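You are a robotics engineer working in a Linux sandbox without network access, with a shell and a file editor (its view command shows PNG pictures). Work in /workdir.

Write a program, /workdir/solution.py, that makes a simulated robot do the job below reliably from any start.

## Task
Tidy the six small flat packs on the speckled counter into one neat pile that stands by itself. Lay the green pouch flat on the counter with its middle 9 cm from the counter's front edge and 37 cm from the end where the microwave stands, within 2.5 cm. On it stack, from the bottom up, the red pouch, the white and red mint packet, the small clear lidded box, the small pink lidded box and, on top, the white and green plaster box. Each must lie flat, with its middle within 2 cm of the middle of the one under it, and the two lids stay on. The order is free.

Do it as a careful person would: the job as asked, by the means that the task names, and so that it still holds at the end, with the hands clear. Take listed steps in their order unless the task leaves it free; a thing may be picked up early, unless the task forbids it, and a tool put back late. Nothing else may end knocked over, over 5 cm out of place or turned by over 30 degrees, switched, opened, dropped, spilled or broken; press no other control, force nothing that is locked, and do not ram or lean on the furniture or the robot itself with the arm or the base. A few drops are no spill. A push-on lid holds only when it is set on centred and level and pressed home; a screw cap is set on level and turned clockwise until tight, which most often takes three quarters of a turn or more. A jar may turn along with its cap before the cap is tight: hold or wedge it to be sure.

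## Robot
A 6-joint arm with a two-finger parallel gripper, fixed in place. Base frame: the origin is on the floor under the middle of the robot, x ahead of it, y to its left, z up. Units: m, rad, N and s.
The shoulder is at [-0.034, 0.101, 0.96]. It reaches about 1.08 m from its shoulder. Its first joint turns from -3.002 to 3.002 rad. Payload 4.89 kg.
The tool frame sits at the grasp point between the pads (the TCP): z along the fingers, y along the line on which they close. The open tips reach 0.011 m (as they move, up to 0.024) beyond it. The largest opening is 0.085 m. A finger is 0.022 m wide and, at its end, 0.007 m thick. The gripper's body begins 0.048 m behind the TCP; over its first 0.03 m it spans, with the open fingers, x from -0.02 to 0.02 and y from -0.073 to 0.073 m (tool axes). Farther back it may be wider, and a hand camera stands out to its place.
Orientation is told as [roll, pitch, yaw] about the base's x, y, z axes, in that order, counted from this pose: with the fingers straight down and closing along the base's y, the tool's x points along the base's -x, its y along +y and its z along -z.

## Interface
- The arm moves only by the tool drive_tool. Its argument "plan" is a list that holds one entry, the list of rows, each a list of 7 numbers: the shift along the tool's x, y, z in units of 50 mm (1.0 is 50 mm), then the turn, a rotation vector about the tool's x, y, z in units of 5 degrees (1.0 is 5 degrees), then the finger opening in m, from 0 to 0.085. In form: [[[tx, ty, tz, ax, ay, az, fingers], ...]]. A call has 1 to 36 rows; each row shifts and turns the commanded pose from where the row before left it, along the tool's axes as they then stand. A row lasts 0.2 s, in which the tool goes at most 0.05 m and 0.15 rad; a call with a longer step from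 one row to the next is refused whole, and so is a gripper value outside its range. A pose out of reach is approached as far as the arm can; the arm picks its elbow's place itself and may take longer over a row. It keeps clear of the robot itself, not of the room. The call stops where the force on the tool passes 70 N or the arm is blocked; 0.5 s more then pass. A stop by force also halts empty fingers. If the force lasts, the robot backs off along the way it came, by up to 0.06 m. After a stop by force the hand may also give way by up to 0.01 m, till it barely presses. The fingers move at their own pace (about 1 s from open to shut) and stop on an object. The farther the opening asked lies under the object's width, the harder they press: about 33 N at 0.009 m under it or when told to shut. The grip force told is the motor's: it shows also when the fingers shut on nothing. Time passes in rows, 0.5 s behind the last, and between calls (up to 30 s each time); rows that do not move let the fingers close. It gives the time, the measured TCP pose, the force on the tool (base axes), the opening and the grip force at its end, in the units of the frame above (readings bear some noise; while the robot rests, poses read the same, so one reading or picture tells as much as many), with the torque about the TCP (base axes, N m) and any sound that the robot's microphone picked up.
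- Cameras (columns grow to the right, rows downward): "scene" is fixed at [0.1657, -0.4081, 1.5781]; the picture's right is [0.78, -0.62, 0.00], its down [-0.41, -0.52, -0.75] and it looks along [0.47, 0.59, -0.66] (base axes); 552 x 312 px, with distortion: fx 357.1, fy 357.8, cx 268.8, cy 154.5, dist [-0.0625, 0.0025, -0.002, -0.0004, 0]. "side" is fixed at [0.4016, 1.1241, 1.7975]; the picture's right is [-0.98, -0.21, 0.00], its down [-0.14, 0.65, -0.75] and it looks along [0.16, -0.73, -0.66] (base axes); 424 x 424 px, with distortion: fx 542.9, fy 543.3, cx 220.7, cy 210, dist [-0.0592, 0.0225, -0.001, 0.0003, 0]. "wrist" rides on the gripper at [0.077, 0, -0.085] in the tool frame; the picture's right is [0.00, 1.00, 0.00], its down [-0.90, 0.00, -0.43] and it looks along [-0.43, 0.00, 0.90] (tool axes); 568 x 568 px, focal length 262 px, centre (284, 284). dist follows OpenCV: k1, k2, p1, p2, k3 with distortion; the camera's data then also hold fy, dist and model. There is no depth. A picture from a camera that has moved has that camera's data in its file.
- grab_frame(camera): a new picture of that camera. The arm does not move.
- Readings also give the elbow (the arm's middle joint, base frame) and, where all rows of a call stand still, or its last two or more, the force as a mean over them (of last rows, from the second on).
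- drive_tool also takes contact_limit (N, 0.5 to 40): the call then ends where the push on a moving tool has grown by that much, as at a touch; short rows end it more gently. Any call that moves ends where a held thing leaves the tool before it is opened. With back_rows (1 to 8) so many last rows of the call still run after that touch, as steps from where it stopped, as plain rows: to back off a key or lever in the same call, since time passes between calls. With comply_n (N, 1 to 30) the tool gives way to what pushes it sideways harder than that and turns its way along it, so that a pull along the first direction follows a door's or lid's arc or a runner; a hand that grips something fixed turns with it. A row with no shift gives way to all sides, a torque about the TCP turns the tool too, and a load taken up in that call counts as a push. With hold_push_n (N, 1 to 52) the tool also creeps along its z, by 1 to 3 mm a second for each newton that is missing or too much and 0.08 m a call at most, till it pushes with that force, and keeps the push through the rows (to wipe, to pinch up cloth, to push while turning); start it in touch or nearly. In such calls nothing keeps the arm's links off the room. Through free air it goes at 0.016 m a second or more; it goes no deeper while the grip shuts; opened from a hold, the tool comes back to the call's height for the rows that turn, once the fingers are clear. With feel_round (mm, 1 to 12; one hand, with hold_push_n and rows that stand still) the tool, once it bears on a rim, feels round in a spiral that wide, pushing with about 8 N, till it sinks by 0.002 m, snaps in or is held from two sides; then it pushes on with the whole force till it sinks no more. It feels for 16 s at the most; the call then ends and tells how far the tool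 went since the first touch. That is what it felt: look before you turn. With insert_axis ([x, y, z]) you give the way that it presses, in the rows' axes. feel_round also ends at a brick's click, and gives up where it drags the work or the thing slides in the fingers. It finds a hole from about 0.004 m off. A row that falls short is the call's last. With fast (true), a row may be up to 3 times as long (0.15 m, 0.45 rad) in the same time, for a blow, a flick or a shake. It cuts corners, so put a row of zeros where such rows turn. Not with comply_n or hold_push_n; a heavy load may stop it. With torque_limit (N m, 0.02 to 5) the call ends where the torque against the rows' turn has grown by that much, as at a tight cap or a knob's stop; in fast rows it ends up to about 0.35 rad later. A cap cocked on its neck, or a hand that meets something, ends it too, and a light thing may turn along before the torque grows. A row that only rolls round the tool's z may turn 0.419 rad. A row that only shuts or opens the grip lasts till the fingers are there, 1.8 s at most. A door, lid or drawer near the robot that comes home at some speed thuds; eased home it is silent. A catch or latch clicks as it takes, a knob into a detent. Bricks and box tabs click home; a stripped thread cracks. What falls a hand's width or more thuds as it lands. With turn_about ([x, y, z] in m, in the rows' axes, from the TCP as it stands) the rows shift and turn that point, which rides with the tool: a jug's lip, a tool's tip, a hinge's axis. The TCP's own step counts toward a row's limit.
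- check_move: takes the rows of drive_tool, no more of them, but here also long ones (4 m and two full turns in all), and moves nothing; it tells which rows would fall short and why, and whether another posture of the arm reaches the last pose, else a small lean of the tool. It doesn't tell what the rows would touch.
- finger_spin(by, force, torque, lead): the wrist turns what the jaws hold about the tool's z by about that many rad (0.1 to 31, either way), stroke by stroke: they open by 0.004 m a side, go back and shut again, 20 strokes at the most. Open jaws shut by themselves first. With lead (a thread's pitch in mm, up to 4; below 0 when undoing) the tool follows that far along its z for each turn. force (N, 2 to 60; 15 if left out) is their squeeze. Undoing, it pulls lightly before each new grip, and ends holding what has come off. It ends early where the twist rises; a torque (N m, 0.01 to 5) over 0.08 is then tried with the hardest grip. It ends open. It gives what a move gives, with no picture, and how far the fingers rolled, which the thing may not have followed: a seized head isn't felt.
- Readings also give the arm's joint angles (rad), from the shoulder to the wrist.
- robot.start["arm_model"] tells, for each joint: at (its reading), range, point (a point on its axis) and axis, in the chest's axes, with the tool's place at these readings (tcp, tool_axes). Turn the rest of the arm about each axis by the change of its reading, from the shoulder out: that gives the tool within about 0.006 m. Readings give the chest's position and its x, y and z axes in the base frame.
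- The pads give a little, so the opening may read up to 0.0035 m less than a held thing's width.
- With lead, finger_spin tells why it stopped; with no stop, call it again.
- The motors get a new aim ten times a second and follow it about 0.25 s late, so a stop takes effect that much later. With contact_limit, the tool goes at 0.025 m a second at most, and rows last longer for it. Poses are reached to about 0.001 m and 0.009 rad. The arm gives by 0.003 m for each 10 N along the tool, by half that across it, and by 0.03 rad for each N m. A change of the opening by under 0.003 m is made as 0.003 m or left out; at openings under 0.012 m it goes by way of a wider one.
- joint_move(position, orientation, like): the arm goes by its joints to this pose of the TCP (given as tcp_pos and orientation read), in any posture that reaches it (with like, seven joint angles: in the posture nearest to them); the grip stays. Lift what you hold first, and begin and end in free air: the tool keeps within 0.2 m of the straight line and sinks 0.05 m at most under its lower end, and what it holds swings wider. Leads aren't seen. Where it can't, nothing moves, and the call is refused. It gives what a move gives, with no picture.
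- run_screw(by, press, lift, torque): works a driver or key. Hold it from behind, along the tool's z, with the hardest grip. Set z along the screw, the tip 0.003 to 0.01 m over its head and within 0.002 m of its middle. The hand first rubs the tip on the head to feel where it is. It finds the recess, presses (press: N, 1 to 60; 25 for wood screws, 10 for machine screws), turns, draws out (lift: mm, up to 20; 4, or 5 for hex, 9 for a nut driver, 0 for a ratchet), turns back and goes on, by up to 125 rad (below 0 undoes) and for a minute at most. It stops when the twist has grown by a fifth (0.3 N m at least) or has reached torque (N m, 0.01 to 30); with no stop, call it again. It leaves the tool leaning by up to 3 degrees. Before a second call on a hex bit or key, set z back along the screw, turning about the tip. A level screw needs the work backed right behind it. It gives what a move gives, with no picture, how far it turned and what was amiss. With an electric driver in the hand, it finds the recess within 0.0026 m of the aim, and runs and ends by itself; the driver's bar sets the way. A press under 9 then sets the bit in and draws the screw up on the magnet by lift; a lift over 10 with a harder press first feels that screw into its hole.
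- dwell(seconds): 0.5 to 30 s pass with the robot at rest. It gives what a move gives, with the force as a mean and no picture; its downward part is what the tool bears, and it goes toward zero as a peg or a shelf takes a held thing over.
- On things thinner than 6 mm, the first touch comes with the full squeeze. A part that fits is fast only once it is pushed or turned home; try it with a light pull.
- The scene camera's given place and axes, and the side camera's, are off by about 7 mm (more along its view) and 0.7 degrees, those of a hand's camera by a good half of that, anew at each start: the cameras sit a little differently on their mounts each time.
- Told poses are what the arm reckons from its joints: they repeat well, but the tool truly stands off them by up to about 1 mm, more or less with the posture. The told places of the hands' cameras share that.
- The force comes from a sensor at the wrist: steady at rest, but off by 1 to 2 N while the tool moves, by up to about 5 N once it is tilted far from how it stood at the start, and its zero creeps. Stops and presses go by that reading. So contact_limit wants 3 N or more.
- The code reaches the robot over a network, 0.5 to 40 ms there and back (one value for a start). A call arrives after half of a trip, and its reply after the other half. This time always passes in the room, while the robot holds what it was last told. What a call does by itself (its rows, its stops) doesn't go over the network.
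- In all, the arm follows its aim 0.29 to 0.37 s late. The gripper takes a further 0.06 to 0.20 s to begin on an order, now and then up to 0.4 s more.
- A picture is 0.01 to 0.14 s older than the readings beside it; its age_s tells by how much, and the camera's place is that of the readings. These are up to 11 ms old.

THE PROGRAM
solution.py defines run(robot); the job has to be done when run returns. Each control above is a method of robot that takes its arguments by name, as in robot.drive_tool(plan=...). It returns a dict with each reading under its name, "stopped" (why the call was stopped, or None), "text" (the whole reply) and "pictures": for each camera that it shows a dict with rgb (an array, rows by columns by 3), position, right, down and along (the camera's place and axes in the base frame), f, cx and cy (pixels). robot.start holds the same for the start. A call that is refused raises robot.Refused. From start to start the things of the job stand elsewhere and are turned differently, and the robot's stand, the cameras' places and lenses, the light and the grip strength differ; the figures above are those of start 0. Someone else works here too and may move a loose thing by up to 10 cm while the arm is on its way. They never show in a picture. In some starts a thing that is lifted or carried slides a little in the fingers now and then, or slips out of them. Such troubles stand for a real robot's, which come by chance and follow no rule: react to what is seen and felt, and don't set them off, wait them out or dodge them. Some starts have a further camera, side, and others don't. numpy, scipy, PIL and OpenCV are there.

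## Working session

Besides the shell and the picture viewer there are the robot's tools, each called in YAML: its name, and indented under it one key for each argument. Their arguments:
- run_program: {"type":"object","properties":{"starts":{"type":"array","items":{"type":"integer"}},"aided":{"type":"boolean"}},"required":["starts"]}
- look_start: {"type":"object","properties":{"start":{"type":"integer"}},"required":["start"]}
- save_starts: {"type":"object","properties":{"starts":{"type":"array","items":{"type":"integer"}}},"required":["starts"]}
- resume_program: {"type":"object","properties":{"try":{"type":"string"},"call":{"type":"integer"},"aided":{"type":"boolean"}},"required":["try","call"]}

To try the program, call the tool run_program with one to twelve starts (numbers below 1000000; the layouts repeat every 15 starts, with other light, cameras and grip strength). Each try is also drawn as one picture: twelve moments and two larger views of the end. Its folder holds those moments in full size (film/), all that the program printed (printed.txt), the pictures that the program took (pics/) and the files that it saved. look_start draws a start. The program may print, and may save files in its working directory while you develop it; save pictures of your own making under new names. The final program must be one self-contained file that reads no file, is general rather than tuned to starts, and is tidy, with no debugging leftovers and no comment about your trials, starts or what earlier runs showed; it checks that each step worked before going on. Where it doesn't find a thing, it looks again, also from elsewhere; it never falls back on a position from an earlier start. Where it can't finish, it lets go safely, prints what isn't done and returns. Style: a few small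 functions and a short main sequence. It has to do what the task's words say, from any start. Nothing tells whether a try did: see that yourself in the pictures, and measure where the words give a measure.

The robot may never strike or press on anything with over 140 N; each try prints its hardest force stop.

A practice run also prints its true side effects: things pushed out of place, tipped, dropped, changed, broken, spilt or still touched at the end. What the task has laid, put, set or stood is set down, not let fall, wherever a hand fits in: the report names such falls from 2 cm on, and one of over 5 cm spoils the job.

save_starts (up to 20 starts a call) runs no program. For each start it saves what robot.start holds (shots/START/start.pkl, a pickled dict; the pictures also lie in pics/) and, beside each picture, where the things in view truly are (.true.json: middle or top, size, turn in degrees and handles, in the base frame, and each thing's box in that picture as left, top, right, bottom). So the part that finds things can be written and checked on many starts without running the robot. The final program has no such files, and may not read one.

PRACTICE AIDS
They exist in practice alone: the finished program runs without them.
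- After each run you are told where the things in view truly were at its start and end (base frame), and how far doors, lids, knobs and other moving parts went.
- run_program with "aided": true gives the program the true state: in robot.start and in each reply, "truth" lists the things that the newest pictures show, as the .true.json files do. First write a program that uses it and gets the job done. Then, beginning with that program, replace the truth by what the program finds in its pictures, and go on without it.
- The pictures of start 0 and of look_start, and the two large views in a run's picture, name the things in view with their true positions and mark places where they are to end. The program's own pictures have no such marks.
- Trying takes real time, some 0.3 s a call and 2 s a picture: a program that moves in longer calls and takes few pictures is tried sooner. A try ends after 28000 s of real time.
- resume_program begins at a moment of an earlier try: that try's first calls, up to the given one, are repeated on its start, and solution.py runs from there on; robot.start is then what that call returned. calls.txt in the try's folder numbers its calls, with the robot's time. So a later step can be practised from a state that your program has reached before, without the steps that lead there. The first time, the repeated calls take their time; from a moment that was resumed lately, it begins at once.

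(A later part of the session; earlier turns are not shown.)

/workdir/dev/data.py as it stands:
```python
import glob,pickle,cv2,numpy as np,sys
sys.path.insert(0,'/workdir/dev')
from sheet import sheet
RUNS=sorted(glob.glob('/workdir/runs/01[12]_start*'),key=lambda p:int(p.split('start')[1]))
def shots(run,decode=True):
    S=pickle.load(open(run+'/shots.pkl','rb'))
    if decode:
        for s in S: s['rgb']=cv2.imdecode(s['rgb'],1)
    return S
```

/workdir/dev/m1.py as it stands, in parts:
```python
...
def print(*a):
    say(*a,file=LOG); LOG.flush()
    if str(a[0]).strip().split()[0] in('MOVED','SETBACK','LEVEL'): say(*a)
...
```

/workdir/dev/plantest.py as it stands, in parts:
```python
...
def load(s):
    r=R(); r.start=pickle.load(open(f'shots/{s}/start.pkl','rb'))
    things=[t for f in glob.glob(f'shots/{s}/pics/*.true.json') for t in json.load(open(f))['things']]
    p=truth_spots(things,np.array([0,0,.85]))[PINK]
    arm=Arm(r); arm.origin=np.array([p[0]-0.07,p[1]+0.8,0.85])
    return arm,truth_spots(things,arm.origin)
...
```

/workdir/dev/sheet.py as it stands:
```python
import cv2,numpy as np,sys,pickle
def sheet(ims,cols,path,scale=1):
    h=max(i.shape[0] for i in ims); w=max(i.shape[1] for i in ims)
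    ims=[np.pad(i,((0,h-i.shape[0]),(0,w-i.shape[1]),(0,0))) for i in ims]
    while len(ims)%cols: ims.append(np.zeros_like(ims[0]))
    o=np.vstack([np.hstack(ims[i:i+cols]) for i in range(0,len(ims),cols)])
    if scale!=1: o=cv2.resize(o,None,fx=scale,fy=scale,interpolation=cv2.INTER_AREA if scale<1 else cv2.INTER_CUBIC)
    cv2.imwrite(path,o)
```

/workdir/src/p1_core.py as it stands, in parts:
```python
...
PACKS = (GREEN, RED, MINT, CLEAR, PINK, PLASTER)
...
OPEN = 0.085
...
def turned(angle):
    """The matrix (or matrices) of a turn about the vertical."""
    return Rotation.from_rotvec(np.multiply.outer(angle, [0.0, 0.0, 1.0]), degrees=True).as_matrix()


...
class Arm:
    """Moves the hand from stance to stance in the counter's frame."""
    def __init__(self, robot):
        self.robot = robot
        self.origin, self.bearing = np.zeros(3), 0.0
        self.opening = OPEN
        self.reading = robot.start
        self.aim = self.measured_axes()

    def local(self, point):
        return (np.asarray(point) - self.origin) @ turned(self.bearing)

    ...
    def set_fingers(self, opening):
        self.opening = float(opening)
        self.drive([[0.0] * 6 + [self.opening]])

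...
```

View /workdir/v/a.png

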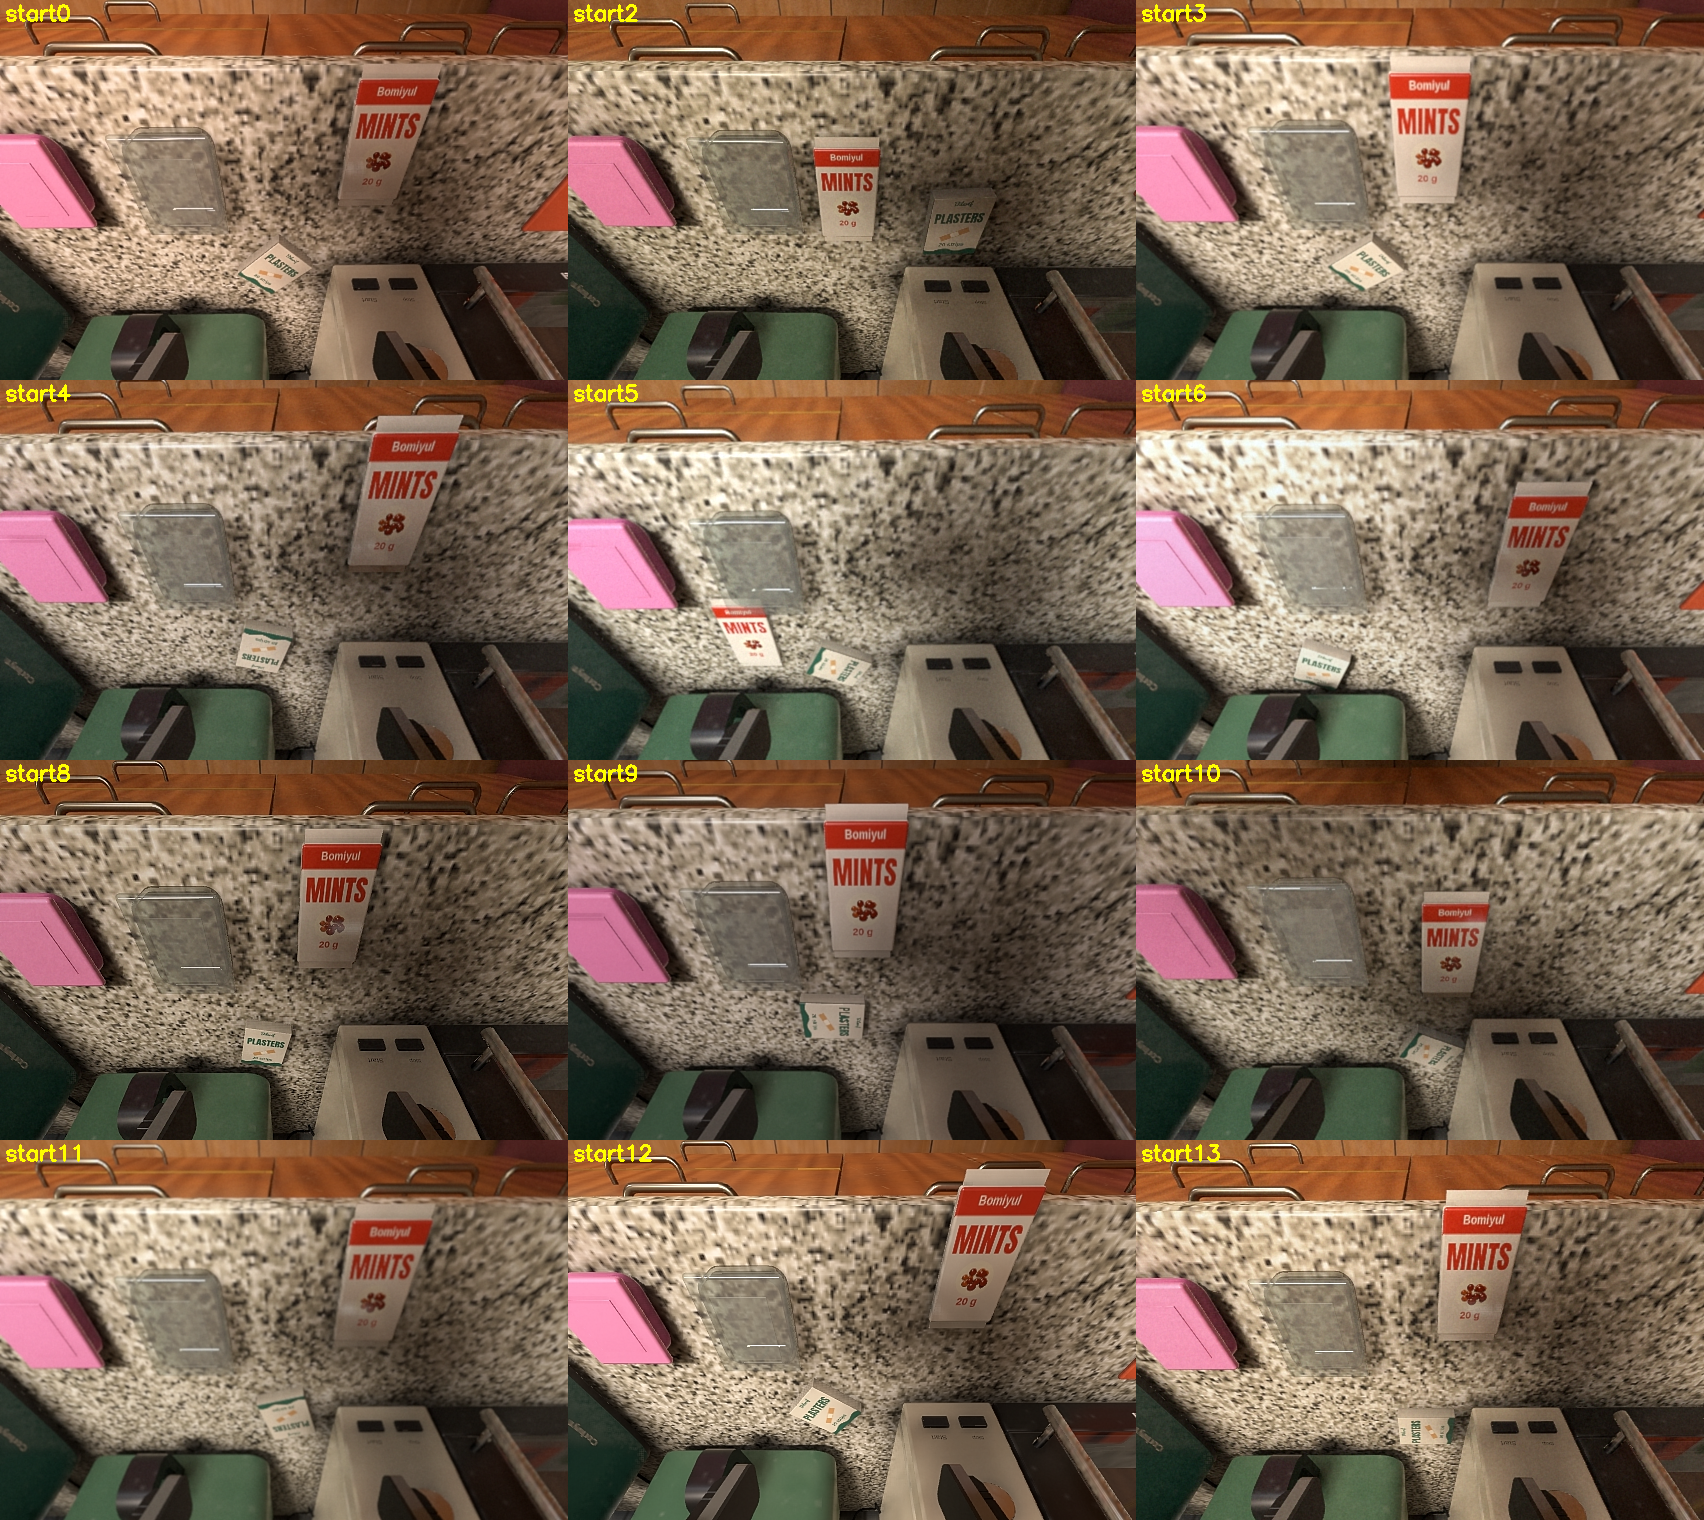

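```bash
cd /workdir && python - <<'E'
import sys; sys.path.insert(0,'dev')
from data import *
S=shots(RUNS[0]); ims=[]
for kind in('hover','placed'):
  for n in('green pouch','red pouch','mint packet','clear box','pink box','plaster box'):
    s=[s for s in S if s['tag']==(kind,n)][-1]
    ims.append(s['rgb'][:500,:,::-1].copy())
sheet(ims,3,'v/a.png',0.9)
E
```

```text
(no output)
```

View /workdir/v/a.png

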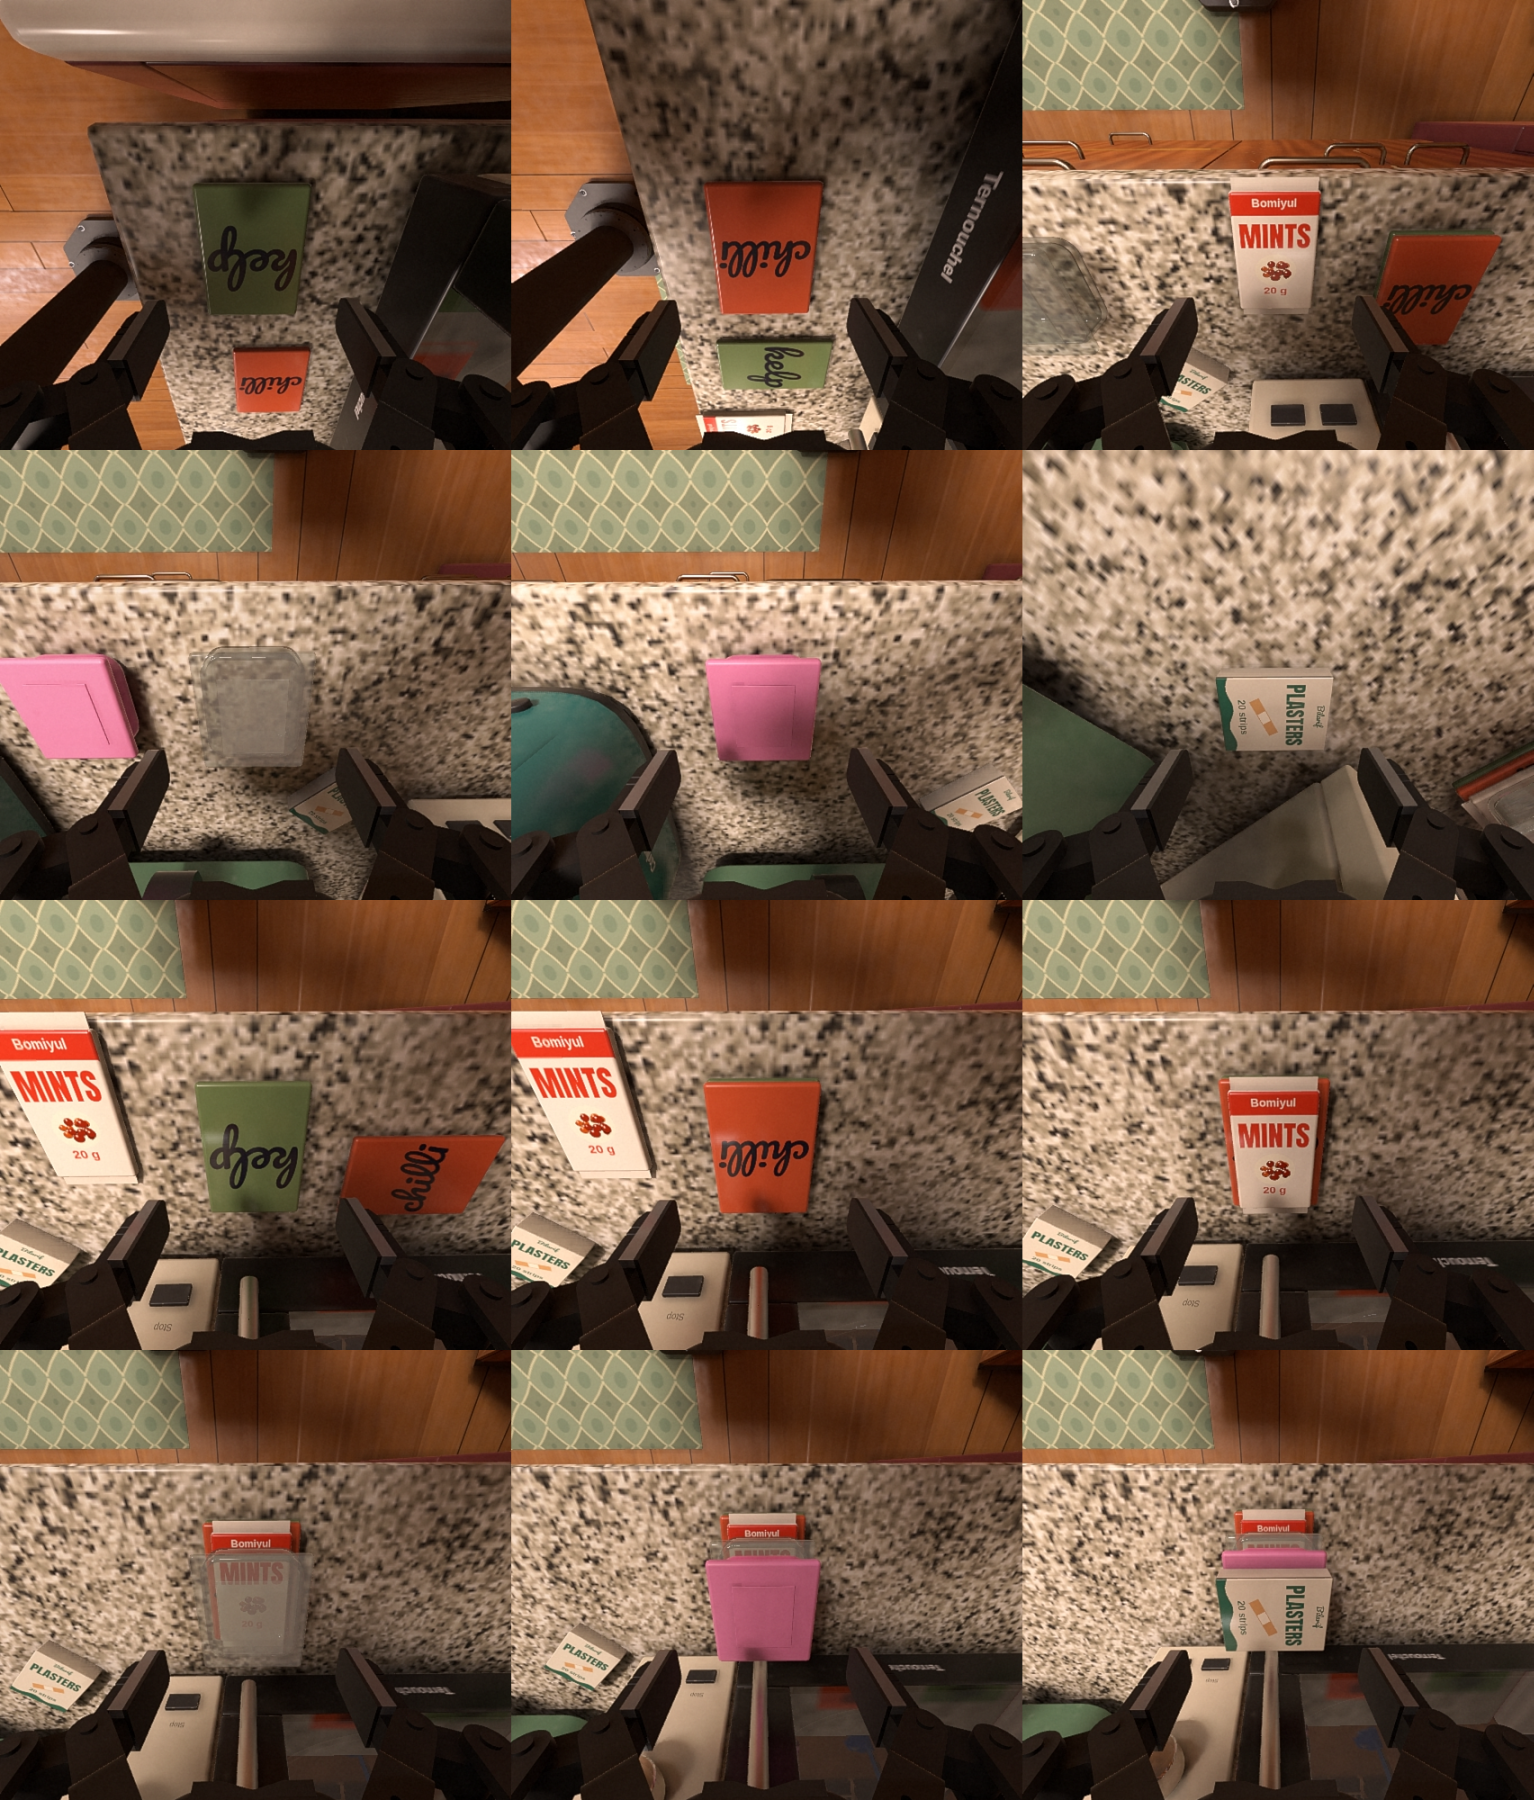

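```bash
cd /workdir && cat > src/p2_vision.py <<'E'


# ---------------------------------------------------------------- pictures

def blurred(image, sigma):
    return cv2.GaussianBlur(image, (0, 0), sigma)


def grid(area, z, cell):
    """Level points over the area (x from, x to, y from, y to); rows go with x, columns with y."""
    x, y = np.meshgrid(np.arange(*area[:2], cell), np.arange(*area[2:], cell), indexing="ij")
    return np.dstack([x, y, np.full_like(x, z)])


class View:
    """A picture of the wrist camera, and how its pixels relate to the counter's frame."""

    def __init__(self, arm):
        arm.set_fingers(arm.opening)
        self.arm, self.picture = arm, arm.robot.grab_frame(camera="wrist")["pictures"]["wrist"]
        self.image = np.log(blurred(np.float32(self.picture["rgb"]), 0.6) + 8)
        self.centre = np.array([self.picture["cx"], self.picture["cy"]]) - 0.5
        right, down = (np.indices(self.image.shape[1::-1]).T - self.centre).T / self.picture["f"]
        between_fingers = (abs(right) < 4 * arm.opening - 0.03) & (down < 0.68)
        self.free = np.uint8((down < 0.09) | between_fingers).T.copy()

    def pose(self):
        """The camera's place and its axes (as columns), corrected for how it sits on its mount."""
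        told = Rotation.from_matrix(np.transpose([self.picture[k] for k in ("right", "down", "along")]))
        axes = (told * Rotation.from_rotvec(self.arm.mount[3:])).as_matrix()
        place = self.picture["position"] + told.apply(self.arm.mount[:3])
        return self.arm.local(place), turned(-self.arm.bearing) @ axes

    def pixels(self, points):
        place, axes = self.pose()
        seen = (points - place) @ axes
        return np.float32(seen[..., :2] / np.maximum(seen[..., 2:], 0.005) * self.picture["f"] + self.centre)

    def on_counter(self, pixels):
        place, axes = self.pose()
        rays = np.c_[(pixels - self.centre) / self.picture["f"], np.ones(len(pixels))] @ axes.T
        return place - rays * place[2] / rays[:, 2:]

    def sample(self, points):
        """The colours (logarithms) at a grid of points, and which of them are in free view."""
        pixels = self.pixels(points)
        return (cv2.remap(self.image, pixels, None, cv2.INTER_LINEAR, borderMode=cv2.BORDER_REPLICATE),
                cv2.remap(self.free, pixels, None, cv2.INTER_NEAREST) > 0)


def grain(colours, size):
    """The fine pattern of light and dark, without shadows."""
    grey = colours.mean(2)
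    return grey - blurred(grey, size)


def chroma(colours):
    """Red against green and blue against green: what stays the same in light and shade."""
    return colours[..., ::2] - colours[..., 1:2]


# ---------------------------------------------------------------- finding the counter

def agreement(first, second, points):
    """Where two views show the same pattern at the points, as they do on a real surface."""
    (a, in_a), (b, in_b) = first.sample(points), second.sample(points)
    a, b = grain(a, 2), grain(b, 2)
    return in_a & in_b & (blurred(a * b, 3) > 0.4 * blurred(a * a + b * b, 3) + 0.0005)


def rough_counter(first, second):
    """Points of the largest patterned level surface below the hand."""
    place = first.pose()[0]
    levels = [grid((0, 2 * drop, -drop, drop), -drop, drop / 100) + place for drop in np.arange(0.2, 0.6, 0.005)]
    return max((points[agreement(first, second, points)] for points in levels), key=len)


def shared_marks(first, second):
    """Pixel pairs at which two views show the same speckles of the counter."""
    points = grid((0.005, 0.18, -0.9, -0.005), 0, 0.001)
    (a, in_a), (b, in_b) = first.sample(points), second.sample(points)
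    a, b = (np.uint8(np.clip(128 + 200 * grain(colours, 12), 0, 255)) for colours in (a, b))
    marks = cv2.goodFeaturesToTrack(a, 150, 0.05, 12, mask=cv2.erode(np.uint8(in_a & in_b), np.ones((25, 25))))
    if marks is None:
        return np.zeros((2, 0, 2))
    there = cv2.calcOpticalFlowPyrLK(a, b, marks, None, winSize=(25, 25), maxLevel=2)[0]
    back = cv2.calcOpticalFlowPyrLK(b, a, there, None, winSize=(25, 25), maxLevel=2)[0]
    sure = np.linalg.norm(back - marks, axis=2)[:, 0] < 0.3
    return [view.pixels(points[0, 0] + 0.001 * np.c_[found[sure, 0, ::-1], np.zeros(sure.sum())])
            for view, found in ((first, marks), (second, there))]


def calibrate(arm, views):
    """Fit the camera's seat on its mount and the counter's height, so that all views agree."""
    def misfit(values):
        arm.mount, arm.origin[2] = values[:6], values[6]
        apart = [(a.on_counter(in_a) - b.on_counter(in_b))[:, :2].ravel() for a, b, in_a, in_b in pairs]
        return np.concatenate([*apart, arm.mount / 20]) * 1000

    for spread in (1.0, 0.3):
        pairs = [(a, b, *shared_marks(a, b)) for a, b in combinations(views, 2)]
        fit = least_squares(misfit, np.r_[arm.mount, arm.origin[2]], loss="cauchy", f_scale=spread, x_scale=0.001)
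    return np.median(abs(misfit(fit.x))),len(fit.fun)
E
python - <<'E'
s=open('/workdir/src/p1_core.py').read()
s=s.replace("""        self.opening = OPEN
        self.reading""","""        self.mount = np.zeros(6)  # the wrist camera's shift and turn from its told place
        self.opening = OPEN
        self.reading""")
open('/workdir/src/p1_core.py','w').write(s)
E
cat > dev/h.py <<'E'
import sys,time; sys.path.insert(0,'/workdir/dev')
from data import *
exec(open('/workdir/src/p1_core.py').read()+open('/workdir/src/p2_vision.py').read())
np.set_printoptions(precision=3,suppress=True,linewidth=200)
BY={p.name:p for p in PACKS}
class FakeRobot:
    start={'orientation':[0,0,0]}
    def grab_frame(self,camera): return {'pictures':{'wrist':self.pic}}
def fake_arm():
    a=Arm(FakeRobot()); a.set_fingers=lambda o:None; return a
def view(arm,s):
    if s['rgb'].ndim<3: s=dict(s,rgb=cv2.imdecode(s['rgb'],1))
    arm.robot.pic=s; arm.opening=s['opening']; v=View(arm); v.shot=s; return v
def rgb(c): return np.uint8(np.clip(np.exp(c)-8,0,255))[:,:,::-1].copy()
E
cat > dev/t1.py <<'E'
from h import *
out={}
for r in RUNS:
    S=shots(r,False); arm=fake_arm(); o=S[0]['origin']
    t=time.time(); P=rough_counter(view(arm,S[0]),view(arm,S[1])); t1=time.time()-t
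    print(r[-8:],o,len(P),(np.array([np.percentile(P[:,0],1),np.percentile(P[:,1],99),P[0,2]])-o),S[0]['stance'][:3],round(t1,1),end=' ')
    if len(S)<10: print(); continue
    arm.origin=o+[0.005,0.005,P[0,2]-o[2]]
    V=[view(arm,s) for s in S[:12] if s['tag'][0] in('corner','turn')]+[view(arm,s) for s in S[:12] if s['tag'][0]=='survey'][:2]
    t=time.time(); m=calibrate(arm,V)
    print(arm.mount[:3]*1000,np.degrees(arm.mount[3:]),round((arm.origin[2]-.85)*1000,2),np.round(m,2),round(time.time()-t,1))
    out[r]=(arm.mount.copy(),arm.origin[2])
pickle.dump(out,open('/workdir/dev/mounts.pkl','wb'))
E
cd dev && python t1.py
```

```text
1_start0 [0.55 0.6  0.85] 8310 [-0.278  0.19   0.002] [-0.183 -0.134  0.294] 0.4 [ 0.359 -0.112  0.287] [0.258 0.641 0.461] 0.01 [   0.17 2852.  ] 0.7
1_start2 [0.55 0.6  0.85] 8998 [-0.027 -0.484  0.   ] [-0.191 -0.854  0.332] 0.5 [ 1.26  -1.186 -3.657] [ 0.08  -0.371 -0.265] 0.22 [   0.2 2886. ] 0.7
1_start3 [0.55 0.55 0.85] 9889 [-0.085  0.162  0.003] [-0.201 -0.184  0.33 ] 0.4 [-0.139  0.514  5.592] [-0.205 -0.232 -0.161] 0.65 [   0.14 2782.  ] 0.7
1_start4 [0.65 0.6  0.85] 13104 [-0.026 -0.289  0.001] [-0.019 -0.653  0.323] 0.4 [ 0.771  0.953 -1.922] [-0.295 -0.693 -0.086] 0.25 [   0.11 2900.  ] 0.7
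1_start5 [0.65 0.55 0.85] 12534 [-0.023 -0.32  -0.001] [-0.096 -0.633  0.266] 0.4 [-3.486 -0.765 -3.359] [ 0.018 -0.04   0.573] -1.26 [   0.08 2862.  ] 0.6
1_start6 [0.55 0.6  0.85] 10332 [-0.308  0.161  0.004] [-0.236 -0.161  0.301] 0.4 [ 1.629 -3.243  7.814] [-0.174 -0.307 -0.163] -0.19 [   0.21 2780.  ] 0.7
2_start7 [0.6  0.6  0.85] 15103 [-0.012 -0.251  0.001] [-0.042 -0.545  0.248] 0.4 
2_start8 [0.6  0.6  0.85] 10202 [-0.037 -0.564  0.002] [-0.125 -0.876  0.269] 0.5 [-3.534  0.971  0.625] [ 0.152  0.188 -0.097] 1.08 [   0.16 2938.  ] 0.8
2_start9 [0.6  0.6  0.85] 9122 [-0.039 -0.537  0.003] [-0.109 -0.895  0.315] 0.5 [-0.463  0.925  3.499] [-0.074 -0.091 -0.118] 0.25 [   0.11 2928.  ] 0.7
_start10 [0.4  0.8  0.85] 10687 [-0.005 -0.122  0.001] [ 0.097 -0.459  0.303] 0.5 [0.852 5.88  1.523] [-0.121  0.26  -0.045] -1.0 [   0.24 2894.  ] 0.9
_start11 [0.6  0.6  0.85] 10419 [-0.066 -0.009  0.005] [-0.201 -0.396  0.352] 0.5 [-0.81  -1.589  1.192] [0.302 0.196 0.18 ] -0.36 [   0.13 2810.  ] 0.7
_start12 [0.6  0.6  0.85] 14305 [-0.012 -0.382  0.002] [ 0.008 -0.692  0.269] 0.5 [ 1.643  1.794 -3.712] [ 0.042  0.078 -0.151] -0.36 [   0.12 2934.  ] 0.7
_start13 [0.6  0.55 0.85] 12067 [-0.137 -0.454  0.001] [-0.05  -0.788  0.287] 0.5 [ 0.993 -2.521  0.458] [0.252 0.144 0.035] -0.18 [   0.12 2864.  ] 0.7
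_start14 [0.6  0.55 0.85] 14688 [-0.025 -0.277  0.004] [-0.046 -0.633  0.321] 0.5 [-0.887 -3.137 -0.005] [-0.414 -0.194 -0.285] -0.95 [   0.08 2872.  ] 0.8
_start16 [0.6  0.6  0.85] 10895 [-0.024 -0.043 -0.007] [-0.173 -0.431  0.341] 0.5 [  1.63    0.641 -10.194] [ 0.113  0.036 -0.264] -0.53 [   0.16 2844.  ] 0.9
```

```bash
cd /workdir/dev && cat > t2.py <<'E'
from h import *
M=pickle.load(open('mounts.pkl','rb')); ims=[]
for r in RUNS[:3]+RUNS[9:12]:
    S=shots(r,False); arm=fake_arm(); arm.origin=S[0]['origin'].copy(); arm.mount=M[r][0]
    W=[s for s in S[:12] if s['tag'][0]=='walk']
    for s in (S[1],W[0],[s for s in S if s['tag'][0]=='corner'][0]):
        v=view(arm,s); c,ok=v.sample(grid((-0.1,0.3,-0.9,0.2),0,0.002)); im=rgb(c)*ok[...,None]
        im[50,::6]=(255,255,0); im[::6,450]=(255,255,0); ims.append(im)
sheet(ims,3,'../v/a.png')
E
python t2.py
```

```text
(no output)
```

View /workdir/v/a.png

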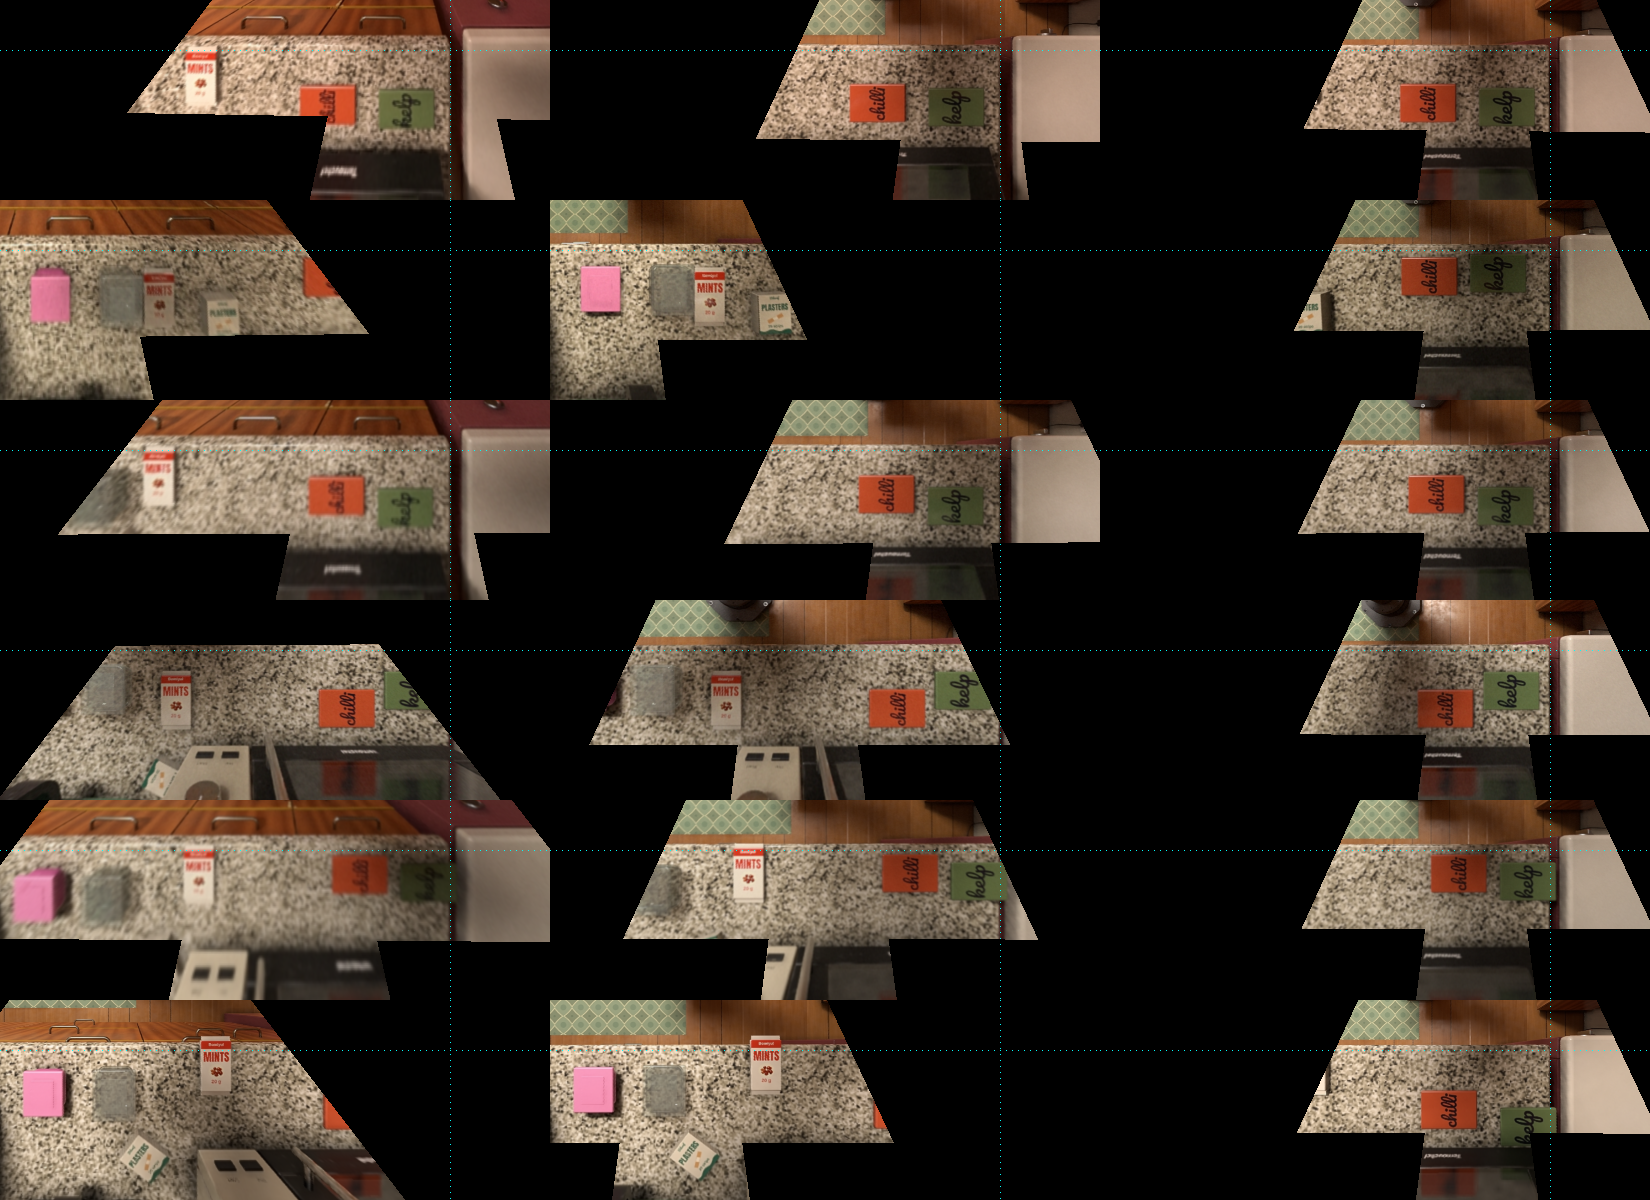

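```bash
cd /workdir && ls start0 start0/pics shots/0/pics; python - <<'E'
import json,glob
for f in glob.glob('shots/0/pics/*.true.json')+glob.glob('shots/2/pics/*.true.json'):
    d=json.load(open(f)); print(f,[k for k in d])
    for t in d['things']:
        if 'counter' in t['name']: print('  ',t)
    for k in d:
        if k!='things': print('  ',k,str(d[k])[:600])
E
```

```text
shots/0/pics:
000_scene.json
000_scene.png
000_scene.true.json
000_side.json
000_side.png
000_side.true.json
000_wrist.json
000_wrist.png
000_wrist.true.json

start0:
pics

start0/pics:
000_scene.json
000_scene.png
000_side.json
000_side.png
000_wrist.json
000_wrist.png
shots/0/pics/000_wrist.true.json ['time_s', 'things']
   time_s 0.0
shots/0/pics/000_side.true.json ['time_s', 'things']
   time_s 0.0
shots/0/pics/000_scene.true.json ['time_s', 'things']
   time_s 0.0
shots/2/pics/000_wrist.true.json ['time_s', 'things']
   {'name': 'kitchen counter', 'top': [0.638, -0.6, 0.85], 'size': [2.3, 0.18], 'yaw': -90.0}
   time_s 0.0
shots/2/pics/000_side.true.json ['time_s', 'things']
   {'name': 'kitchen counter', 'top': [0.638, -0.6, 0.85], 'size': [2.3, 0.18], 'yaw': -90.0}
   time_s 0.0
shots/2/pics/000_scene.true.json ['time_s', 'things']
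   {'name': 'kitchen counter', 'top': [0.638, -0.6, 0.85], 'size': [2.3, 0.18], 'yaw': -90.0}
   time_s 0.0
```

View /workdir/start0/pics/000_wrist.png

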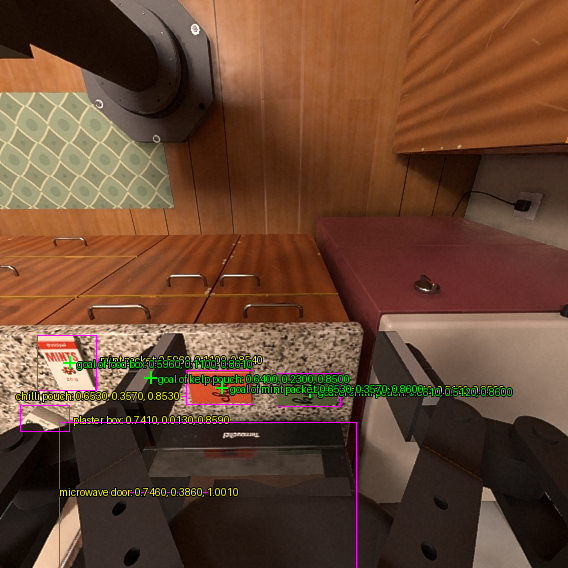

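```bash
cd /workdir/dev && cat > t3.py <<'E'
from h import *
M=pickle.load(open('mounts.pkl','rb')); ims=[]
for r in RUNS[:1]+RUNS[4:5]+RUNS[9:11]:
    S=shots(r,False); arm=fake_arm(); arm.origin=S[0]['origin'].copy(); arm.mount=M[r][0]
    for s in [s for s in S if s['tag'][0]=='corner'][:1]+[s for s in S if s['tag']==('hover','green pouch')][-1:]+[s for s in S if s['tag'][0]=='survey'][:1]:
        v=view(arm,s); c,ok=v.sample(grid((-0.04,0.10,-0.2,0.06),0,0.0005)); im=rgb(c)*ok[...,None]
        im[80,::8]=(255,255,0); im[56,::8]=(0,255,0); im[::8,400]=(255,255,0); ims.append(im); print(v.pose()[0])
sheet(ims,3,'../v/a.png')
E
python t3.py
```

```text
[-0.007 -0.15   0.284]
[0.084 0.002 0.154]
[-0.056 -0.15   0.245]
[-0.007 -0.153  0.287]
[0.068 0.037 0.156]
[-0.058 -0.153  0.246]
[-0.002 -0.15   0.286]
[0.052 0.005 0.155]
[-0.05  -0.15   0.247]
[-0.009 -0.152  0.282]
[0.061 0.043 0.151]
[-0.055 -0.151  0.242]
```

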